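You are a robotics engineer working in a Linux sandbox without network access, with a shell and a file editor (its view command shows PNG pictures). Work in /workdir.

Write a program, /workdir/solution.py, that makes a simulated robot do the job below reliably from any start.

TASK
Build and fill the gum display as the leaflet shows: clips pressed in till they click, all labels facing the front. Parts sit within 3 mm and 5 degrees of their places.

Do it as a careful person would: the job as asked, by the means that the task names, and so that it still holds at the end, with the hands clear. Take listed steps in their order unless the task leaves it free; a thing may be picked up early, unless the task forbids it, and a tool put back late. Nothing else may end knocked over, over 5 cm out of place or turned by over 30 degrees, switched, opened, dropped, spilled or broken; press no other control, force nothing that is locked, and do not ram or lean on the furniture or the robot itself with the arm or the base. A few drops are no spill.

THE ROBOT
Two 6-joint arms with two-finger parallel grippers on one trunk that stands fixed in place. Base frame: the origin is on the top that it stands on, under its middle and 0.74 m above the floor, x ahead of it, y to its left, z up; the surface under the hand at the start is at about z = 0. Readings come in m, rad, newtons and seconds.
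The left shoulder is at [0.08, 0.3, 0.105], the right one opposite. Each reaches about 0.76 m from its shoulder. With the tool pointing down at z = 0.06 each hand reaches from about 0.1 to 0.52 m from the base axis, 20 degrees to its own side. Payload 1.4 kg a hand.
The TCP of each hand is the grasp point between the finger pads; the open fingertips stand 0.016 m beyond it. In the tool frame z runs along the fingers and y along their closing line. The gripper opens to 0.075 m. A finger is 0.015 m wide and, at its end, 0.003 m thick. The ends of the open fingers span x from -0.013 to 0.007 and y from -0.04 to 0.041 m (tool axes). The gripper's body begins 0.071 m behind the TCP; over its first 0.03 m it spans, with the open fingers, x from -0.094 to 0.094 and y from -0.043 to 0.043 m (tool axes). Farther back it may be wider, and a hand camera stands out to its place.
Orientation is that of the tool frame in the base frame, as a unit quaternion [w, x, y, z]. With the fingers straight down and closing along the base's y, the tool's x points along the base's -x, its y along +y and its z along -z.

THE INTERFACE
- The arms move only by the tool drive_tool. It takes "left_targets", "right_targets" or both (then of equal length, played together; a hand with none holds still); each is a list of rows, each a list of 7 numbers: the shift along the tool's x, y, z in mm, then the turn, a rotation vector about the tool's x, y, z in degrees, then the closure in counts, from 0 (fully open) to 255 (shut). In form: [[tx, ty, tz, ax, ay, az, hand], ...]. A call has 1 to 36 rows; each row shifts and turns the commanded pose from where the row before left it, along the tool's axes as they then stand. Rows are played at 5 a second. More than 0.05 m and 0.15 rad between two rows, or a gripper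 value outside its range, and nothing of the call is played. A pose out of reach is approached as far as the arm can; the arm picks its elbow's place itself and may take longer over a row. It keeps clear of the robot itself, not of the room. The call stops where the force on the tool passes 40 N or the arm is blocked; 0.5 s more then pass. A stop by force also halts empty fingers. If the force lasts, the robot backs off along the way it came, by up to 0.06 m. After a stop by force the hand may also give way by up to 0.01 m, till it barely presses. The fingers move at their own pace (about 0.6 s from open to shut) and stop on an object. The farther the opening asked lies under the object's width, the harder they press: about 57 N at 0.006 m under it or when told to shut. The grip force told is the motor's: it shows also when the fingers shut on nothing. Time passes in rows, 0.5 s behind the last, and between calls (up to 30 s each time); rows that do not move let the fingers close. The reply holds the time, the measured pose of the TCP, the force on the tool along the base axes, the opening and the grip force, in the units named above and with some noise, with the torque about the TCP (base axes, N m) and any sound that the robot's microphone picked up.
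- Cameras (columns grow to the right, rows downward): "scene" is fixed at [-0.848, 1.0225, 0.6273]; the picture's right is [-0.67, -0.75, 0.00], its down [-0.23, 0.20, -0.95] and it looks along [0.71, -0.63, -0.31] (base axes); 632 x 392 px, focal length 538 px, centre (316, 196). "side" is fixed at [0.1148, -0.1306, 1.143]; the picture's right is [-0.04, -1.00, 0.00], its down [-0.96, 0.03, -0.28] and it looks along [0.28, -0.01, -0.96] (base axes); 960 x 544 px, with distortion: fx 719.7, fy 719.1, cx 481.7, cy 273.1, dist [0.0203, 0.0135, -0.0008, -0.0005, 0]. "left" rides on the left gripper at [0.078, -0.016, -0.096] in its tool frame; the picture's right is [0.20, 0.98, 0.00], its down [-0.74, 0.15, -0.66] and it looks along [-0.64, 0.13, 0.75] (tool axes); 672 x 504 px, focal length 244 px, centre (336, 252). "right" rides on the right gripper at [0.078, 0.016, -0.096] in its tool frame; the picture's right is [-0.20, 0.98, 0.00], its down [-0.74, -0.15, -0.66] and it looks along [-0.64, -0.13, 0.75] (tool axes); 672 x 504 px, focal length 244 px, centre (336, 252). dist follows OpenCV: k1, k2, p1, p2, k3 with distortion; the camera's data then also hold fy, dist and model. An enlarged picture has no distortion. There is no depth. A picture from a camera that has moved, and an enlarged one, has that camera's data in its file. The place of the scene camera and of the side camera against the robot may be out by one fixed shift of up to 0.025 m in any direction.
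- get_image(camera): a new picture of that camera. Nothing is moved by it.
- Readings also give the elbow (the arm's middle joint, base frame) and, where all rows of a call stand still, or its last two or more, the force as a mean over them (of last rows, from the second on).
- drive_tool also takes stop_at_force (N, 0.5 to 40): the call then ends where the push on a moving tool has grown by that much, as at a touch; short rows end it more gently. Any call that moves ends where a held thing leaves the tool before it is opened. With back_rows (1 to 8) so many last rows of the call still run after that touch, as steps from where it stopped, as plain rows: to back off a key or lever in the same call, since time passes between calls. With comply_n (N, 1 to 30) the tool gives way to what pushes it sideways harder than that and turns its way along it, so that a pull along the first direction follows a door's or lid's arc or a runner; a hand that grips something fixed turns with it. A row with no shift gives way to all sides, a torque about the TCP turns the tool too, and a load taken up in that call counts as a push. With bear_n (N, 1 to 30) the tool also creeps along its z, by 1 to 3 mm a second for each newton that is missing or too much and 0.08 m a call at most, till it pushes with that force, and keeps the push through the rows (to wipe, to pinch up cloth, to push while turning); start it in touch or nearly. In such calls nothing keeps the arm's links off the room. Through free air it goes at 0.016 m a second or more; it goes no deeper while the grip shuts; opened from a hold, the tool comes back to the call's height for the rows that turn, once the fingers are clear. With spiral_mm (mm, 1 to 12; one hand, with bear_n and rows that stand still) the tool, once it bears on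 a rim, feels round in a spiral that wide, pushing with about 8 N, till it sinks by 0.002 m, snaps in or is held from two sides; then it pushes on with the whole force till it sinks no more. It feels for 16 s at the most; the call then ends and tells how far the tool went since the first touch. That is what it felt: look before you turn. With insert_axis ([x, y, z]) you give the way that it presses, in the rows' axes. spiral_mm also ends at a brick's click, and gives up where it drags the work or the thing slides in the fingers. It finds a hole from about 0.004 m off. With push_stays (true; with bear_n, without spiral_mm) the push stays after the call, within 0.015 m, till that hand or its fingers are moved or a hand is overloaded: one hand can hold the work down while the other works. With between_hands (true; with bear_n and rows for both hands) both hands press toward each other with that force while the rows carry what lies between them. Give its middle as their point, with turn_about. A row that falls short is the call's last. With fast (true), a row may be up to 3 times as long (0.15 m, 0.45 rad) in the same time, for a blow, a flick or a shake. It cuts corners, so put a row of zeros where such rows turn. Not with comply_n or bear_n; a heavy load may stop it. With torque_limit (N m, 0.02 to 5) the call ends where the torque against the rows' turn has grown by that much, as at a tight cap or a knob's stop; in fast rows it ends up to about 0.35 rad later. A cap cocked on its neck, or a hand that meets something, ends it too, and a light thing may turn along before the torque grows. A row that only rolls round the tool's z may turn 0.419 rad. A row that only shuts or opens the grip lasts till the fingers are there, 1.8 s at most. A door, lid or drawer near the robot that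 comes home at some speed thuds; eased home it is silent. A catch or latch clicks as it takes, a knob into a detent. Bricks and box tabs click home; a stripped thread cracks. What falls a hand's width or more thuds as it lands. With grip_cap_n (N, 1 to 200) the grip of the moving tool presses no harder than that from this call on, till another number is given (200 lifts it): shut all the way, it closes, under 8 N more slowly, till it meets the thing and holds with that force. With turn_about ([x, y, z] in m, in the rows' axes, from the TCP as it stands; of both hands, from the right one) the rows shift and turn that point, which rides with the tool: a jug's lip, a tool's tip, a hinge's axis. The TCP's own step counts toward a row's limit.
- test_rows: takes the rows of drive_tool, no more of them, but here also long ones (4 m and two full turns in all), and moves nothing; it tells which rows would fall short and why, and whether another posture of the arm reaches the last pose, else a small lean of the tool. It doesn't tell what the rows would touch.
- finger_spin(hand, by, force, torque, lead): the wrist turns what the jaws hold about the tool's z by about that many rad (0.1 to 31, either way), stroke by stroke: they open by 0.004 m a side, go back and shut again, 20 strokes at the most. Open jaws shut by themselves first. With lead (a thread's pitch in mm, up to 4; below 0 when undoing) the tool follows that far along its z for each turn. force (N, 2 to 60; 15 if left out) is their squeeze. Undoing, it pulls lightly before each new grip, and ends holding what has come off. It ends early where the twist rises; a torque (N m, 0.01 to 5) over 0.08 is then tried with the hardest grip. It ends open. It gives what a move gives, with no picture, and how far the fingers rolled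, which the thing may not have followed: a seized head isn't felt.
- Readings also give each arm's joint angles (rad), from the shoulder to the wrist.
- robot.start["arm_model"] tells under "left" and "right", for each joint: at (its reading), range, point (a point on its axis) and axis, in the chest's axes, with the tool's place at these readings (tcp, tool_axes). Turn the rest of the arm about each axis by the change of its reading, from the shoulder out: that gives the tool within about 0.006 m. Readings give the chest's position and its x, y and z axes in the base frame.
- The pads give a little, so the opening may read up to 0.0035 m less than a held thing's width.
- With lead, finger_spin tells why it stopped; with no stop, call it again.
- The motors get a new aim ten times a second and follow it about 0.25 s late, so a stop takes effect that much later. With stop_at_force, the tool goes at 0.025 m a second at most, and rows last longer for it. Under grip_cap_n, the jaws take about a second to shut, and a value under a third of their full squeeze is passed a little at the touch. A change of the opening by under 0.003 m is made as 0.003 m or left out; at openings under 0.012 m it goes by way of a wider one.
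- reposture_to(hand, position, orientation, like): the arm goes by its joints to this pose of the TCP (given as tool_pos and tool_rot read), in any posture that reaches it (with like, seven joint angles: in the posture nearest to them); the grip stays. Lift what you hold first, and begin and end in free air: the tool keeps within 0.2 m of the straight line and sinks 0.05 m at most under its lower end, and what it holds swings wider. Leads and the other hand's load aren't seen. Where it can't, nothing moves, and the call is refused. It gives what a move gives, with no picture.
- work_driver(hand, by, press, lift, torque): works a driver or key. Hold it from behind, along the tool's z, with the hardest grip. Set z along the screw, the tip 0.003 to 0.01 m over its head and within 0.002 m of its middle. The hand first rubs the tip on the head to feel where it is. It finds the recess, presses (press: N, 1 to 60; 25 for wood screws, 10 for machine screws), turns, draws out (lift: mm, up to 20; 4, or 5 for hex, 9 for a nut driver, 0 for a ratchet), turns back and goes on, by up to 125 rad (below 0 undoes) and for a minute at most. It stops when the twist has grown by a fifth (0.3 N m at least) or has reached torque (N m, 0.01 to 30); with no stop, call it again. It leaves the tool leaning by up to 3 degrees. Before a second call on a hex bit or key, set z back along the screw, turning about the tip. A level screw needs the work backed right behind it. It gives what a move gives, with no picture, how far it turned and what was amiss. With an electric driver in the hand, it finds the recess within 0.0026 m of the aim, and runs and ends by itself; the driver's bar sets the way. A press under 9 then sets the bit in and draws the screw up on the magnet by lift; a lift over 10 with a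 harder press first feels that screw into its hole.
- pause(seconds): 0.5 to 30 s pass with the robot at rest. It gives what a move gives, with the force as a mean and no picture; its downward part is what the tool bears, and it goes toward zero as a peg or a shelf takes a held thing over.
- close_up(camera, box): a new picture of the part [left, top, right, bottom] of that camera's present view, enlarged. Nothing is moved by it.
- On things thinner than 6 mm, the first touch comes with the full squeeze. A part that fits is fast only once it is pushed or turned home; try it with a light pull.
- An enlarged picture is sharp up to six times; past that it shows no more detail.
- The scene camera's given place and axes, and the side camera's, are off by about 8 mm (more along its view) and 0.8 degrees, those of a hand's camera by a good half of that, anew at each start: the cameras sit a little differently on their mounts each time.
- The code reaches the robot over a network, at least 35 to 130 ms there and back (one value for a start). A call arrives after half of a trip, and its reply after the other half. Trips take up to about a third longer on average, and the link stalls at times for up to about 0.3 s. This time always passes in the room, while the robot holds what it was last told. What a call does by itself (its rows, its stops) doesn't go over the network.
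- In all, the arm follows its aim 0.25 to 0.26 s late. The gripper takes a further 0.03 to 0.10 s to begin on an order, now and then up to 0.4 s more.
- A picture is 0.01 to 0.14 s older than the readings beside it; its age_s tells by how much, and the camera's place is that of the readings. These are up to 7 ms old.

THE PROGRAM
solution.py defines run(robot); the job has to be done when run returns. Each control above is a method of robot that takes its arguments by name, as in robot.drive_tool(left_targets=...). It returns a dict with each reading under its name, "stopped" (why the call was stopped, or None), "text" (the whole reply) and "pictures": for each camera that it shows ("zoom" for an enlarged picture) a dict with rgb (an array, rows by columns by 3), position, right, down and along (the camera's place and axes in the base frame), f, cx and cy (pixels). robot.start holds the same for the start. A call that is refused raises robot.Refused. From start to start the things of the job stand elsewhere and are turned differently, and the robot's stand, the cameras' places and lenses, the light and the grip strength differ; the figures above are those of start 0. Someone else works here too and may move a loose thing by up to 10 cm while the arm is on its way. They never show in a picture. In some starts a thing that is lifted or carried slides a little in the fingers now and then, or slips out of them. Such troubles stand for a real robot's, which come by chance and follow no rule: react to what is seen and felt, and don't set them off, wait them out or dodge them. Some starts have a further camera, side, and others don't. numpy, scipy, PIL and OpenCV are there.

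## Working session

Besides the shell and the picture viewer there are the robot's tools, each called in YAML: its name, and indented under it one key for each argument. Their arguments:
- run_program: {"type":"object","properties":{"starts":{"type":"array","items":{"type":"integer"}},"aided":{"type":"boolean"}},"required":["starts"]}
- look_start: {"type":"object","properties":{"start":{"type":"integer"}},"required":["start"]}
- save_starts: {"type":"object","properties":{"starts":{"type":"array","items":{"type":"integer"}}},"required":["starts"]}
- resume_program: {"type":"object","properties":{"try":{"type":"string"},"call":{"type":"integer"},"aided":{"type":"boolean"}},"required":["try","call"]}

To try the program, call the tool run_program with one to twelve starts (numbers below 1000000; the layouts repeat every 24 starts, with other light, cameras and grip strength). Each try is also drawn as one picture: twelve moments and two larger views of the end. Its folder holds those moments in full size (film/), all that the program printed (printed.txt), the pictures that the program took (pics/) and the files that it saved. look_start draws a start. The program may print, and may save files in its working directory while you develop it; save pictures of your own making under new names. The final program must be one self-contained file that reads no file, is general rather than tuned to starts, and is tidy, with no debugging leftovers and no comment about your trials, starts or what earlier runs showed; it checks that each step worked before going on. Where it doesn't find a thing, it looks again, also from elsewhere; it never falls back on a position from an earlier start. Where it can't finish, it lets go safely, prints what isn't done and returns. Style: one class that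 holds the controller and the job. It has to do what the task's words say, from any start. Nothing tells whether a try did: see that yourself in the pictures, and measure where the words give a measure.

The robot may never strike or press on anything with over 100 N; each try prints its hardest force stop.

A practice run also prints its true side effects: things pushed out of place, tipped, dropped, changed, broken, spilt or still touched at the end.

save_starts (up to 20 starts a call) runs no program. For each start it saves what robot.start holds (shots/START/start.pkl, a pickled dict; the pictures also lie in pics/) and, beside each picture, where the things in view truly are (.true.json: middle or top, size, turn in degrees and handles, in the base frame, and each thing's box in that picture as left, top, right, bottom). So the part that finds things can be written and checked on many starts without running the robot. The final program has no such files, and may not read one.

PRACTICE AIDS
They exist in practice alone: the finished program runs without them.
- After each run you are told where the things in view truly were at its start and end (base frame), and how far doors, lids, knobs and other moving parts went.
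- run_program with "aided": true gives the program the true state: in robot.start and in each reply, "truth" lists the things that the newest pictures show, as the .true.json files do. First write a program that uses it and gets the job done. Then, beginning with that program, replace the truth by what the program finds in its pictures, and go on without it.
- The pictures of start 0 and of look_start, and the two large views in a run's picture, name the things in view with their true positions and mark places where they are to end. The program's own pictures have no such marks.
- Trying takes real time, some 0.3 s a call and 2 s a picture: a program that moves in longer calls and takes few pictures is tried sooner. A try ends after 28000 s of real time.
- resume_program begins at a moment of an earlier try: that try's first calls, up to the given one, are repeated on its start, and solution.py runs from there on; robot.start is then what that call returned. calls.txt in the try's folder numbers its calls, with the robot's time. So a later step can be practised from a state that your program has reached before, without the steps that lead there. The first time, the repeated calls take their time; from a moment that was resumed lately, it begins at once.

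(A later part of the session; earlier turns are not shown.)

```bash
cd /workdir
grep -n "" runs/019_start18/log.txt | sed -n '/PLACE rail/,/TROUBLE/p' | head -24 | cut -d: -f2- | cut -c1-170; echo; sed -n '/PLACE rail/,/DONE/p' runs/019_start0/log.txt | cut -c1-170
```

```text
338 522s PLACE rail (0,-62,9 y0 t0) cpu 46
338 522s  plan rail (352,291,8 y90 t105) left tip(-60,2,2) dir[ 0. -1.  0.] w4 pass (292,61,92 y-30 t43) cost 5.4 0.1s
342 528s    fit l rail q0.79 [   3.7   -3.4   -9.7   -5.6   -3.7 -178.4] sd [0.4 0.2 0.6 0.5 0.7 0.3]
342 528s  plan rail (381,288,-2 y-88 t101) left tip(59,3,2) dir[ 0.3 -1.   0. ] w4 pass (227,85,86 y-4 t45) cost 5.4 0.1s
342 528s  grasp left tip(59,3,2) dir[ 0.3 -1.   0. ] w4
344 532s    fit l rail q0.75 [-7.2 -1.4 10.3  2.5 -5.1  1.4] sd [0.1 1.  0.4 0.3 0.9 0.1]
348 536s   settle 3 [-0.1  0.   0.6  0.1 -0.1 -0.2]
349 537s   shut left 4.1 52.9
351 538s    fit l rail q0.76 [ 0.2 -0.3 -1.  -0.  -0.5 -0. ] sd [0.1 1.1 0.3 0.4 0.9 0.2]
351 538s  plan rail (371,286,38 y-86 t106) left tip(58,4,2) dir[ 0.3 -1.   0. ] w4 pass (227,85,86 y-4 t45) cost 4.7 0.1s
352 543s  grasp right tip(0,0,10) dir[ 0.3  0.  -0.9] w2
354 546s    fit r rail q0.83 [-1.8  2.6 -3.1 -0.6  0.9  0.7] sd [6.7 0.6 4.4 0.3 0.8 0.3]
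357 550s   settle 2 [-0.4  1.1 -0.   0.1  0.   0.2]
358 551s   shut right 12.5 53.0
358 551s TROUBLE the fingers did not get the rail advance hand_over grasp
367 571s PLACE rail (0,-62,9 y0 t0) cpu 47
367 571s  plan rail (240,70,8 y-107 t105) left tip(-60,2,2) dir[ 0. -1.  0.] w4 pass (292,61,92 y-30 t43) cost 5.1 0.1s
370 574s    fit l rail q0.77 [-3.7 -6.9  3.4 -1.1 -4.9 -1.6] sd [0.1 0.2 0.4 0.2 0.2 0.1]
370 574s  plan rail (236,73,12 y-106 t110) left tip(-60,2,2) dir[ 0. -1.  0.] w4 pass (292,61,92 y-30 t43) cost 5.1 0.1s
370 574s  grasp left tip(-60,2,2) dir[ 0. -1.  0.] w4
372 579s    fit l rail q0.67 [ 1.2  0.4 -3.7  0.   1.7 -0.4] sd [0.4 0.2 0.8 0.6 1.  0.3]
372 579s    fit l rail q0.71 [ 1.2  0.2 -4.   0.2  3.1 -0.6] sd [0.4 0.2 0.8 0.7 1.  0.3]
377 584s   settle 4 [ 0.5 -0.4  1.5 -0.2 -0.2 -0. ]
378 585s   shut left 4.1 52.9

323 477s PLACE rail (0,-62,9 y0 t0) cpu 45
323 477s  plan rail (427,262,0 y14 t0) left tip(11,0,12) dir[ 0.6  0.  -0.8] w2 seat (0,-62,9 y0 t0) cost 3.3 0.2s
327 482s    fit l rail q0.90 [ 1.   2.   0.4 -0.3  0.1  2.4] sd [0.3 0.2 0.8 0.2 0.3 0.1]
327 482s  plan rail (410,255,0 y17 t0) left tip(11,0,12) dir[ 0.6  0.  -0.8] w2 seat (0,-62,9 y0 t0) cost 3.3 0.1s
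327 482s  grasp left tip(11,0,12) dir[ 0.6  0.  -0.8] w2
329 485s    fit l rail q0.89 [ 1.5  1.  -1.2  0.2  0.7  0.1] sd [0.4 0.2 0.5 0.2 0.2 0.1]
334 490s   settle 4 [ 0.7  0.1 -0.7  0.   0.1  0.1]
335 491s   shut left 2.0 57.0
337 492s    fit l rail q0.84 [-0.9  0.1  1.   1.8  0.1  0.1] sd [0.3 0.2 0.3 0.5 0.2 0.1]
337 492s  plan rail (409,255,32 y17 t1) left tip(12,0,10) dir[ 0.6 -0.  -0.8] w2 seat (0,-62,9 y0 t0) cost 2.9 0.1s
340 497s    fit l rail q0.88 [-0.5  1.3 -1.   0.6 -1.   0.1] sd [0.2 0.3 0.3 0.2 0.5 0.1]
341 497s    fit l base q0.85 [ 1.5  1.2  2.6  0.4 -0.5  0. ] sd [0.1 0.9 0.5 0.2 0.1 0.1]
346 502s   settle 4 [-0.1 -0.1 -2.2 -0.1 -0.1 -0.1]
347 504s   press 4 False [-4.1 -0.4  1.4 -0.   0.7  0.1] [5.8, -8.9, 6.5]
348 508s   press 14 False [-6.1 -2.2 -3.3  0.4  1.6 -0.2] [-3.5, 3.5, 13.1]
349 511s   press 22 False [-8.8 -3.5 -7.1 -0.   2.4 -0.4] [-3.9, 4.2, 20.3]
350 514s   press 28 False [-11.6  -4.3 -15.1  -0.3   3.3  -0.5] [-5.2, 5.8, 24.1]
351 516s   press 32 False [-12.   -4.8 -15.8  -0.3   3.3  -0.4] [0.9, -0.7, 30.1]
352 519s   !! stopped in row 8 (left hand): the arm was blocked; the commanded pose is now the measured one None
352 519s   text stops so far: 1 stopped in row 8 (left hand): the arm was blocked; the commanded pose is now the measured one
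352 519s TROUBLE the left arm was stopped: stopped in row 8 (left hand): the arm was blocked; the commanded pose is now the measured one advance seat <genexpr> press driv
353 521s   LAG left [-0.85  1.66 -2.49  4.5  -2.22 -0.47]
355 524s   press 2 False [ -5.  -10.3   4.5  -2.5   1.5  -0.2] [0.7, -0.3, 2.9]
359 532s   text left hand out of reach, approached as far as the arm can: row 22 (row 22: joint 4 at its end (1 is at the shoulder); short by 0.01 m and 0.052 rad) stops 
359 532s   LAG left [-5.38  1.57 -7.41  4.43 -3.62 -0.  ]
360 533s PLACE rail (0,-62,9 y0 t0) cpu 48
360 533s  plan rail (275,42,0 y-109 t0) right tip(0,0,10) dir[-0.3  0.  -0.9] w2 seat (0,-62,9 y0 t0) cost 1.5 0.1s
363 536s    fit r rail q0.88 [-1.6 -0.4  2.7 -0.5  1.2  3.7] sd [0.3 0.5 1.  0.3 0.3 0.2]
363 536s  plan rail (255,59,2 y71 t1) right tip(0,0,10) dir[ 0.3  0.  -0.9] w2 seat (0,-62,9 y180 t0) cost 1.5 0.1s
363 536s  grasp right tip(0,0,10) dir[ 0.3  0.  -0.9] w2
365 541s    fit r rail q0.89 [ 0.7  1.2 -3.7  0.2 -0.8 -0.3] sd [0.2 0.4 0.7 0.6 0.2 0.1]
370 546s   settle 4 [ 0.3 -0.3 -0.8 -0.1  0.1 -0.1]
371 547s   shut right 2.0 57.0
373 548s    fit r rail q0.86 [ 1.1 -0.7 -4.3 -2.1  1.2 -0.5] sd [1.  2.8 1.2 0.7 0.4 0.1]
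373 548s  plan rail (256,55,22 y70 t3) right tip(0,1,14) dir[ 0.4 -0.  -0.9] w2 seat (0,-62,9 y180 t0) cost 1.2 0.1s
376 552s    fit r rail q0.88 [-0.7 -0.3  3.7  2.2  0.6  0.3] sd [0.8 2.9 1.2 0.7 0.5 0.2]
377 552s    fit r base q0.88 [-1.5  0.2  0.3 -0.1  0.  -0.7] sd [0.1 0.2 0.1 0.1 0.1 0. ]
379 554s   settle 1 [ 0.2  0.3  0.8  0.1 -0.1  0. ]
380 556s   press 4 False [-2.   2.7  1.7  0.2  0.7  0. ] [-4.7, -2.3, 4.8]
381 558s   press 14 False [-1.5  3.8  0.4  0.5  0.8  0.2] [0.7, -0.7, 15.6]
382 561s   press 22 False [-1.9  6.3 -1.5  1.2  1.   0.2] [0.0, 0.1, 21.6]
383 563s   press 28 False [-2.4  9.  -5.7  2.2  1.2  0. ] [-0.4, 0.2, 25.6]
384 565s   press 32 False [-2.6  9.3 -6.2  1.9  1.3 -0. ] [0.7, 1.2, 29.0]
385 567s   press 35 False [-2.6  9.7 -6.9  2.1  1.6  0.1] [0.6, 0.2, 32.8]
388 571s DONE rail NOCLICK
```

View /workdir/runs/019_start0/film.png

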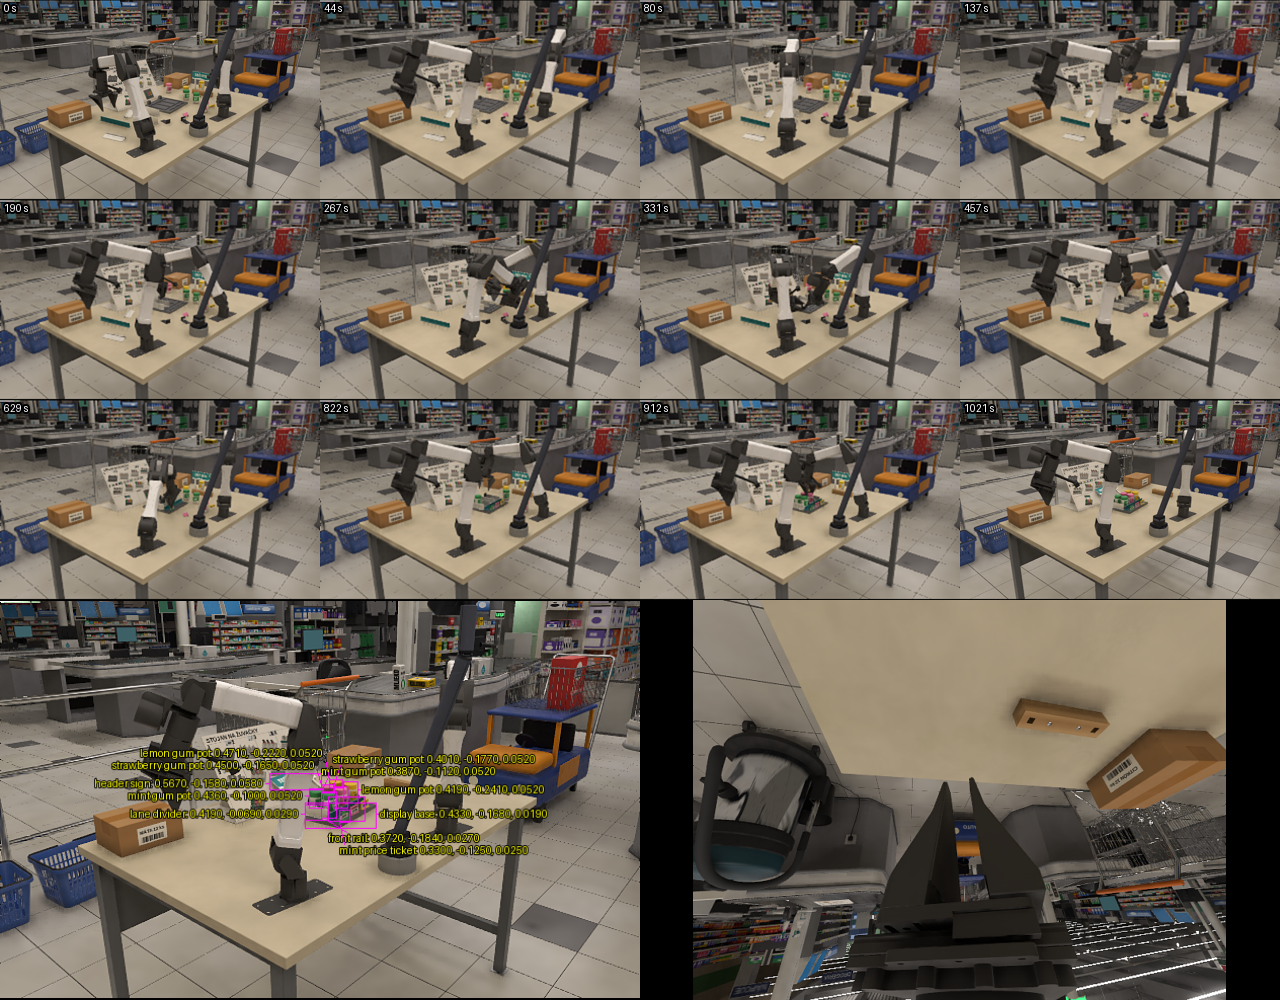

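```bash
cd /workdir && ls && wc -l src/*
```

```text
arms.pkl
ba.py
basefit.pkl
basefit.py
cal.pkl
cases_base.pkl
cases_divider.pkl
cases_pot.pkl
cases_pusher.pkl
cases_rail.pkl
cases_sign.pkl
cases_ticket.pkl
ck.py
data.py
dump.py
dv.py
ed.py
found.pkl
grect.py
kin0.py
kinfit.py
mk.sh
mont.py
old
pics
rect.py
rp.py
runs
shots
sim.py
solution.py
src
start0
t1.py
t10.py
t11.py
t12.py
t2.py
t3.py
t4.py
t5.py
t6.py
t7.py
t8.py
t9.py
t_mount.py
tab.py
tr.py
v
worlds
   187 src/a_geo.py
   205 src/b_shapes.py
   266 src/c_vision.py
    77 src/d_cal.py
    29 src/dev.py
    40 src/e1.py
    18 src/e2.py
    18 src/e3.py
   193 src/e_space.py
   127 src/f_grips.py
    85 src/g_find.py
    74 src/h_plan.py
   622 src/i_job.py
    47 src/kin.py
     2 src/r_all.py
     2 src/r_survey.py
    25 src/vis0.py
    21 src/x1.py
    53 src/x2.py
    23 src/x3.py
    86 src/x_exp.py
    74 src/z_dev.py
  2274 total
```

```bash
cd /workdir && cat src/a_geo.py src/b_shapes.py
```

```text
"""Builds and fills the gum display with two arms, guided by the hand cameras."""

from itertools import product
from types import SimpleNamespace as Record

import cv2
import numpy as np
from scipy.spatial import ConvexHull
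from scipy.spatial.distance import cdist
from scipy.spatial.transform import Rotation

MM = 1e-3
DEG = np.pi / 180
X, Y, Z = np.eye(3)


# ---------------------------------------------------------------- poses

def rot(vector):
    """Rotation matrices of rotation vectors, for any leading shape."""
    vector = np.asarray(vector, float)
    return Rotation.from_rotvec(vector.reshape(-1, 3)).as_matrix().reshape(vector.shape + (3,))


def rotvec(R):
    return Rotation.from_matrix(R.reshape(-1, 3, 3)).as_rotvec().reshape(R.shape[:-1])


def pose(R=np.eye(3), p=(0, 0, 0)):
    R, p = np.asarray(R), np.asarray(p)
    T = np.zeros(np.broadcast_shapes(R.shape[:-2], p.shape[:-1]) + (4, 4))
    T[..., :3, :3], T[..., :3, 3], T[..., 3, 3] = R, p, 1
    return T


def shift(p):
    return pose(p=p)


def turn(axis, angle, p=(0, 0, 0)):
    """Poses at p that are turned about the coordinate axis with this number."""
    angle = np.asarray(angle, float)
    i, j = (axis + 1) % 3, (axis + 2) % 3
    R = np.zeros(angle.shape + (3, 3))
    R[..., axis, axis] = 1
    R[..., i, i] = R[..., j, j] = np.cos(angle)
    R[..., j, i] = np.sin(angle)
    R[..., i, j] = -R[..., j, i]
    return pose(R, p)


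def inv(T):
    R = np.swapaxes(T[..., :3, :3], -1, -2)
    return pose(R, -(R @ T[..., :3, 3:])[..., 0])


def apply(T, points):
    """Points carried by one pose, or by each of many."""
    if T.ndim == 2:
        return np.asarray(points) @ T[:3, :3].T + T[:3, 3]
    return points @ np.swapaxes(T[..., :3, :3], -1, -2) + T[..., None, :3, 3]


def norm(v):
    return np.linalg.norm(v, axis=-1)


def unit(v):
    return v / np.maximum(norm(v), 1e-12)[..., None]


def dot(a, b):
    return (a * b).sum(-1)


def stacked(records, name):
    return np.array([getattr(record, name) for record in records])


def gap(A, B, point=(0, 0, 0)):
    """Shift of a body's point and the body's turn that lead from pose B to pose A."""
    moved = ((A - B) @ np.append(point, 1))[..., :3]
    return np.concatenate([moved, rotvec(A[..., :3, :3] @ np.swapaxes(B[..., :3, :3], -1, -2))], -1)


def nudge(T, step, point=(0, 0, 0)):
    """The inverse of gap: pose T, turned about its point and shifted."""
    centre = apply(T, point)
    return pose(rot(step[..., 3:]), centre + step[..., :3]) @ shift(-centre) @ T


def spread(shifts, turns, axes=np.eye(3)):
    """Covariance of a pose from its deviations (mm, degrees) along the given axes."""
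    root = np.kron(np.eye(2), axes) * np.r_[np.ones(3) * shifts * MM, np.ones(3) * turns * DEG]
    return root @ root.T


# ---------------------------------------------------------------- the arms

SIDE = {"left": 1.0, "right": -1.0}
OTHER = {"left": "right", "right": "left"}
UPPER_ARM = 0.264
FOREARM = np.array([0.245, 0, 0.06])
WRIST_LINK = 0.074
SHOULDER_OUT = 0.02
WRIST_TO_TCP = np.array([0.044, 0, 0.1663])
JOINT_LOW = np.array([-2.5, -1.53, 0.3, -1.535, -1.535, -2.059])
JOINT_HIGH = np.array([2.5, 2.05, 3.05, 1.535, 1.535, 2.059])
JOINT_STIFFNESS = np.array([80.0, 80, 80, 10, 10, 10])
FULL_OPENING = 0.075
FINGER_TIP = 0.0157
POINT_DOWN = turn(1, np.pi)


def arm_root(hand):
    """The pose of an arm's first joint, as the readings have it."""
    return shift([0.06, 0.3 * SIDE[hand], 0.105])


def links(root, q):
    """Frames of the upper arm, the forearm, the wrist link and the tool."""
    upper = root @ turn(2, q[..., 0]) @ turn(1, q[..., 1], SHOULDER_OUT * X)
    fore = upper @ turn(1, q[..., 2] - np.pi / 2, UPPER_ARM * Z)
    wrist = fore @ turn(1, q[..., 3] - np.pi / 2, FOREARM)
    tool = wrist @ turn(0, -q[..., 4], -WRIST_LINK * Z) @ POINT_DOWN @ turn(2, q[..., 5])
    return upper, fore, wrist, tool @ shift(WRIST_TO_TCP)


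def forward(root, q):
    return links(root, q)[3]


def inverse(root, T):
    """Joint angles, elbow up, of tool poses; NaN where the arm is too short."""
    T = inv(root) @ T
    R = T[..., :3, :3]
    wrist = T[..., :3, 3] - R @ WRIST_TO_TCP
    yaw = np.arctan2(wrist[..., 1], wrist[..., 0])
    c, s = np.cos(yaw)[..., None], np.sin(yaw)[..., None]
    ahead, across = c * R[..., 0, :] + s * R[..., 1, :], c * R[..., 1, :] - s * R[..., 0, :]
    pitch = np.arctan2(-ahead[..., 2], -R[..., 2, 2])
    out = np.hypot(wrist[..., 0], wrist[..., 1]) - SHOULDER_OUT + WRIST_LINK * np.sin(pitch)
    up = wrist[..., 2] + WRIST_LINK * np.cos(pitch)
    fore = norm(FOREARM)
    cosine = (out ** 2 + up ** 2 - UPPER_ARM ** 2 - fore ** 2) / (2 * UPPER_ARM * fore)
    bend = np.arccos(np.where(abs(cosine) <= 1, cosine, np.nan))
    shoulder = np.arctan2(out, up) - np.arctan2(fore * np.sin(bend), UPPER_ARM + fore * cosine)
    elbow = bend + np.arctan2(FOREARM[2], FOREARM[0])
    return np.stack([yaw, shoulder, elbow, pitch + np.pi - shoulder - elbow,
                     -np.arcsin(across[..., 2].clip(-1, 1)),
                     np.arctan2(across[..., 0], across[..., 1])], -1)


def slack(q):
    """How far the joints are from their nearest limit; negative where out of reach."""
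    return np.nan_to_num(np.minimum(q - JOINT_LOW, JOINT_HIGH - q).min(-1), nan=-1.0)


def jacobian(root, q, point=(0, 0, 0)):
    return gap(forward(root, q + 1e-5 * np.eye(6)), forward(root, q), point).T / 1e-5


def lean_per_newton(root, q, point):
    """How far the soft joints' aim must lie beyond a posture to press a point of the tool down with 1 N."""
    rise = (forward(root, q[..., None, :] + 1e-5 * np.eye(6)) - forward(root, q[..., None, :]))[..., 2, :] / 1e-5
    return -(dot(rise[..., :3], point[..., None, :]) + rise[..., 3]) / JOINT_STIFFNESS


def weight_torques(q):
    """Rough torques (N m) of the arm's own weight at its joints."""
    fore, pitch = q[..., 1] + q[..., 2] - np.pi / 2, q[..., 1:4].sum(-1) - np.pi
    torques = np.zeros(q.shape)
    torques[..., 4] = -0.5 * np.cos(pitch) * np.sin(q[..., 4])
    torques[..., 3] = 0.2 * np.cos(pitch) - (0.95 + 0.5 * np.cos(q[..., 4])) * np.sin(pitch)
    torques[..., 2] = torques[..., 3] + 4.5 * np.cos(fore) + 1.3 * np.sin(fore)
    torques[..., 1] = torques[..., 2] + 7.6 * np.sin(q[..., 1])
    return torques


def nominal_mount(hand):
    """Pose of a hand's camera in its tool frame, as the readings have it."""
    side = SIDE[hand]
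    along = unit(np.array([-0.643, 0.1325 * side, 0.7544]))
    right = unit(np.cross(along, Z))
    return pose(np.c_[right, np.cross(along, right), along], [0.078, -0.016 * side, -0.096])


# ---------------------------------------------------------------- shapes (built in mm)

def block(xs, ys, zs):
    return np.array(list(product(xs, ys, zs)), float)


def slab(length, width, low, high, x=0.0, y=0.0):
    return block((x - length / 2, x + length / 2), (y - width / 2, y + width / 2), (low, high))


FOOT_HEIGHT = 4.8


def foot(length, width, chamfer=1.2):
    return np.r_[slab(length, width, chamfer, FOOT_HEIGHT), slab(length - 2 * chamfer, width - 2 * chamfer, 0, 0)[::2]]


def lathe(profile, sides=36):
    angles = np.arange(sides) * 2 * np.pi / sides
    return np.array([[r * np.cos(a), r * np.sin(a), z] for r, z in profile for a in angles])


def edge_samples(a, b, normals, spans, outward, kind, step, lift=(0, 0, 0)):
    """Rows of: point, tangent, two face normals, two face spans, outward, probe point, kind."""
    a, b = np.asarray(a, float), np.asarray(b, float)
    count = max(1, round(norm(b - a) / step))
    points = a + np.outer((np.arange(count) + 0.5) / count, b - a)
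    fixed = np.r_[unit(b - a), np.ravel(normals), np.ravel(spans) * MM, unit(np.asarray(outward, float))]
    return np.c_[points * MM, np.tile(fixed, (count, 1)), (points + lift) * MM, np.full(count, kind)]


PLAIN, TINTED, BORDER, FLOOR = range(4)


def solid_edges(vertices, kind, step):
    """Edge samples of a convex solid."""
    hull = ConvexHull(vertices)
    rows = []
    for i, (corners, neighbours) in enumerate(zip(hull.simplices, hull.neighbors)):
        for k, j in enumerate(neighbours):
            faces = hull.equations[[i, j]]
            a, b = vertices[np.delete(corners, k)]
            if j < i or faces[0, :3] @ faces[1, :3] > 0.9999 or norm(b - a) < 0.7 * step:
                continue
            along, spans = unit(b - a), []
            for face in faces:
                reach = vertices[abs(vertices @ face[:3] + face[3]) < 0.05] - a
                reach -= np.outer(reach @ along, along)
                spans.append(reach[norm(reach).argmax()])
            rows.append(edge_samples(a, b, faces[:, :3], spans, faces[:, :3].sum(0), kind, step))
    return rows


def print_edge(a, b, normal, outward, step=3):
    """Edge samples of the border of a printed patch."""
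    wide = 20 * np.asarray(outward, float)
    return edge_samples(a, b, [normal, normal], [wide, wide], outward, BORDER, step, 0.5 * normal)


def hole_edges(x, y, length, width, top, depth, floor=True):
    rows = []
    for normal, along, reach, half in ((X, Y, length, width), (Y, X, width, length)):
        for wall in (normal, -normal):
            middle = np.array([x, y, top]) - wall * reach / 2
            a, b = middle - along * (half / 2 - 1), middle + along * (half / 2 - 1)
            down = -depth * Z
            rows.append(edge_samples(a, b, [Z, wall], [-20 * wall, down], -wall, BORDER, 4))
            if floor:
                rows.append(edge_samples(a + down, b + down, [Z, wall], [10 * wall, -down], wall,
                                         FLOOR, 4, 3 * wall - down))
    return rows


def half_spaces(vertices):
    return np.unique(ConvexHull(vertices).equations.round(6), axis=0) * [1, 1, 1, MM]


def make_shape(tinted, plain=(), marks=(), step=3):
    """A union of convex solids; the tinted ones have the colour that the thing is known by."""
    solids = [*tinted, *plain]
    rows = list(marks)
    for k, solid in enumerate(solids):
        rows += solid_edges(solid, TINTED if k < len(tinted) else PLAIN, step)
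    corners = np.concatenate(solids) * MM
    centre = (corners.min(0) + corners.max(0)) / 2
    return Record(edges=np.concatenate(rows), hulls=[half_spaces(s) for s in solids],
                  solids=[s * MM for s in solids], tinted=len(tinted), corners=corners, centre=centre,
                  radius=norm(corners - centre).max())


BASE_TOP = 14.0
POCKET_DEPTH = 4.7
SOCKET_TOP = 38.0
SOCKET_Y = 92.0
POST_X = (-66.0, 66.0)
LANE_X = {"mint": -66.0, "strawberry": 0.0, "lemon": 66.0}
DIVIDER_X = (-99.0, -33.0, 33.0, 99.0)
DIVIDER_Y, PUSHER_Y, RAIL_Y, TICKET_Y = 10.0, 59.0, -62.0, -90.0
POT_Y = (19.75, -30.75)
POT_RADIUS = 23.2
LABEL_Z = (23.0, 55.5)
LABEL_HALF_ANGLE = 60 * DEG


def base_shape():
    pockets = [(x, DIVIDER_Y, 14, 120) for x in DIVIDER_X] + [(0, RAIL_Y, 212, 14)]
    pockets += [(x, *rest) for x in LANE_X.values() for rest in ((PUSHER_Y, 30, 24), (TICKET_Y, 48, 14))]
    marks = [row for x, y, length, width in pockets
             for row in hole_edges(x, y, length + 1.1, width + 1.1, BASE_TOP, POCKET_DEPTH)]
    marks += [row for x in POST_X for row in hole_edges(x, SOCKET_Y, 10.8, 10.8, SOCKET_TOP, 20, False)]
    sockets = [slab(18.8, 18.8, BASE_TOP, SOCKET_TOP, x, SOCKET_Y) for x in POST_X]
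    return make_shape([slab(236, 212, 0, BASE_TOP), *sockets], marks=marks, step=4)


def divider_shape():
    radius = 7.8
    blade = np.array([[side * (60 - radius + radius * np.cos(a)), y, 40 - radius + radius * np.sin(a)]
                      for side in (-1, 1) for y in (-1.3, 1.3) for a in np.linspace(0, np.pi / 2, 5)])
    return make_shape([foot(120, 14), np.r_[blade, block((-60, 60), (-1.3, 1.3), [FOOT_HEIGHT])]])


def rail_shape():
    return make_shape([foot(212, 14), slab(212, 2.5, FOOT_HEIGHT, 26)])


def ticket_shape():
    return make_shape([foot(48, 14), slab(47.7, 3.4, FOOT_HEIGHT, 31, 0, 0.9)], step=2)


def pusher_shape():
    coil = lathe([(8, -7), (8, 7)], 16)[:, [2, 0, 1]] + 13 * Z
    return make_shape([foot(30, 24), slab(29.7, 2.4, FOOT_HEIGHT, 58, 0, -10.8)], [coil], step=2)


def radial(angle):
    """Level directions at these angles from the front."""
    return np.stack([np.sin(angle), -np.cos(angle), 0 * angle], -1)


def pot_shape():
    marks, (low, high) = [], np.outer(LABEL_Z, Z)
    for middle in (0, np.pi):
        out = radial(middle + np.linspace(-1, 1, 13) * LABEL_HALF_ANGLE)
        marks += [print_edge(POT_RADIUS * n + low, POT_RADIUS * n + high, n, side * np.cross(Z, n), 1.5)
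                  for n, side in ((out[0], -1), (out[-1], 1))]
        marks += [print_edge(POT_RADIUS * a + height, POT_RADIUS * b + height, unit(a + b), way)
                  for a, b in zip(out, out[1:]) for height, way in ((low, -Z), (high, Z))]
    lid = lathe([(22.5, 59.7), (22.5, 75.3), (22.3, 75.8), (21.8, 76)])
    body = lathe([(20.2, 0), (21.7, 0.4), (22.8, 1.5), (POT_RADIUS, 3), (POT_RADIUS, 55.7), (22, 59.7)])
    return make_shape([lid], [body], marks)


def sign_shape():
    posts = [slab(10, 10, 0, 122, x) for x in POST_X]
    return make_shape([slab(190, 0.4, 121, 170, 0, -1.7)], [slab(190, 3.4, 121, 170, 0, 0.2), *posts])


def leaflet_shape():
    board = apply(turn(0, 55 * DEG, 3 * Z), block((-210, 210), (0, 297), (-3, 0)))
    return make_shape([board, block((-210, 210), (0, 150), (0, 3))], step=10)


FINGER_SECTIONS = ((15.7, 5.0, -6.7, 0, 2.85, 2.0), (-11.8, 6.4, -27.7, 0, 6.6, 5.0),
                   (-31.7, 6.2, -47.2, 1.8, 15.0, 12.0), (-51, 7.4, -92, 3.4, 27, 20), (-62, 7.5, -95, 3.6, 27, 20))


def finger_solids(opening, count=4):
    """Both fingers from their sections: z, the two ends in x, the inner face, the outer at each end."""
    solids = []
    for side in (1, -1):
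        rings = [np.array([[x0, inner, z], [x1, inner, z], [x0, y0, z], [x1, y1, z]]) + Y * opening / MM / 2
                 for z, x0, x1, inner, y0, y1 in FINGER_SECTIONS[:count + 1]]
        solids += [np.r_[a, b] * [1, side, 1] for a, b in zip(rings, rings[1:])]
    return solids


def fingers_shape(opening):
    shape = make_shape(finger_solids(opening, 2), step=1)
    height, slope = shape.edges[:, 2], shape.edges[:, 5]
    shape.edges, shape.centre = shape.edges[(height > -0.03) & ((abs(slope) > 0.1) | (height > 0))], np.zeros(3)
    return shape


def gripper_solids(opening):
    reach = max(44, opening / MM / 2 + 28)
    solids = [*finger_solids(opening), block((8, -95), (-reach, reach), (-62, -71)),
              block((8, -95), (-44, 44), (-71, -88)), block((-15, -73), (-29, 29), (-88, -200))]
    return [solid * MM for solid in solids]


def rest_poses(shape):
    """The ways in which a shape can lie on the table, with its centre over the origin."""
    weight = np.average([solid.mean(0) for solid in shape.solids], 0, [ConvexHull(s).volume for s in shape.solids])
    planes, poses = half_spaces(shape.corners / MM), []
    for plane in planes:
        normal = plane[:3]
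        beneath = weight - normal * (normal @ weight + plane[3])
        along = unit(X - normal * normal[0]) if abs(normal[0]) < 0.9 else Z
        R = np.array([along, np.cross(along, normal), -normal])
        ring = beneath + 2.5 * MM * np.r_[R[:2], -R[:2]]
        if (ring @ planes[:, :3].T + planes[:, 3]).max() < 1e-6:
            poses.append(pose(R, [*-(R @ shape.centre)[:2], -plane[3]]))
    return poses
```

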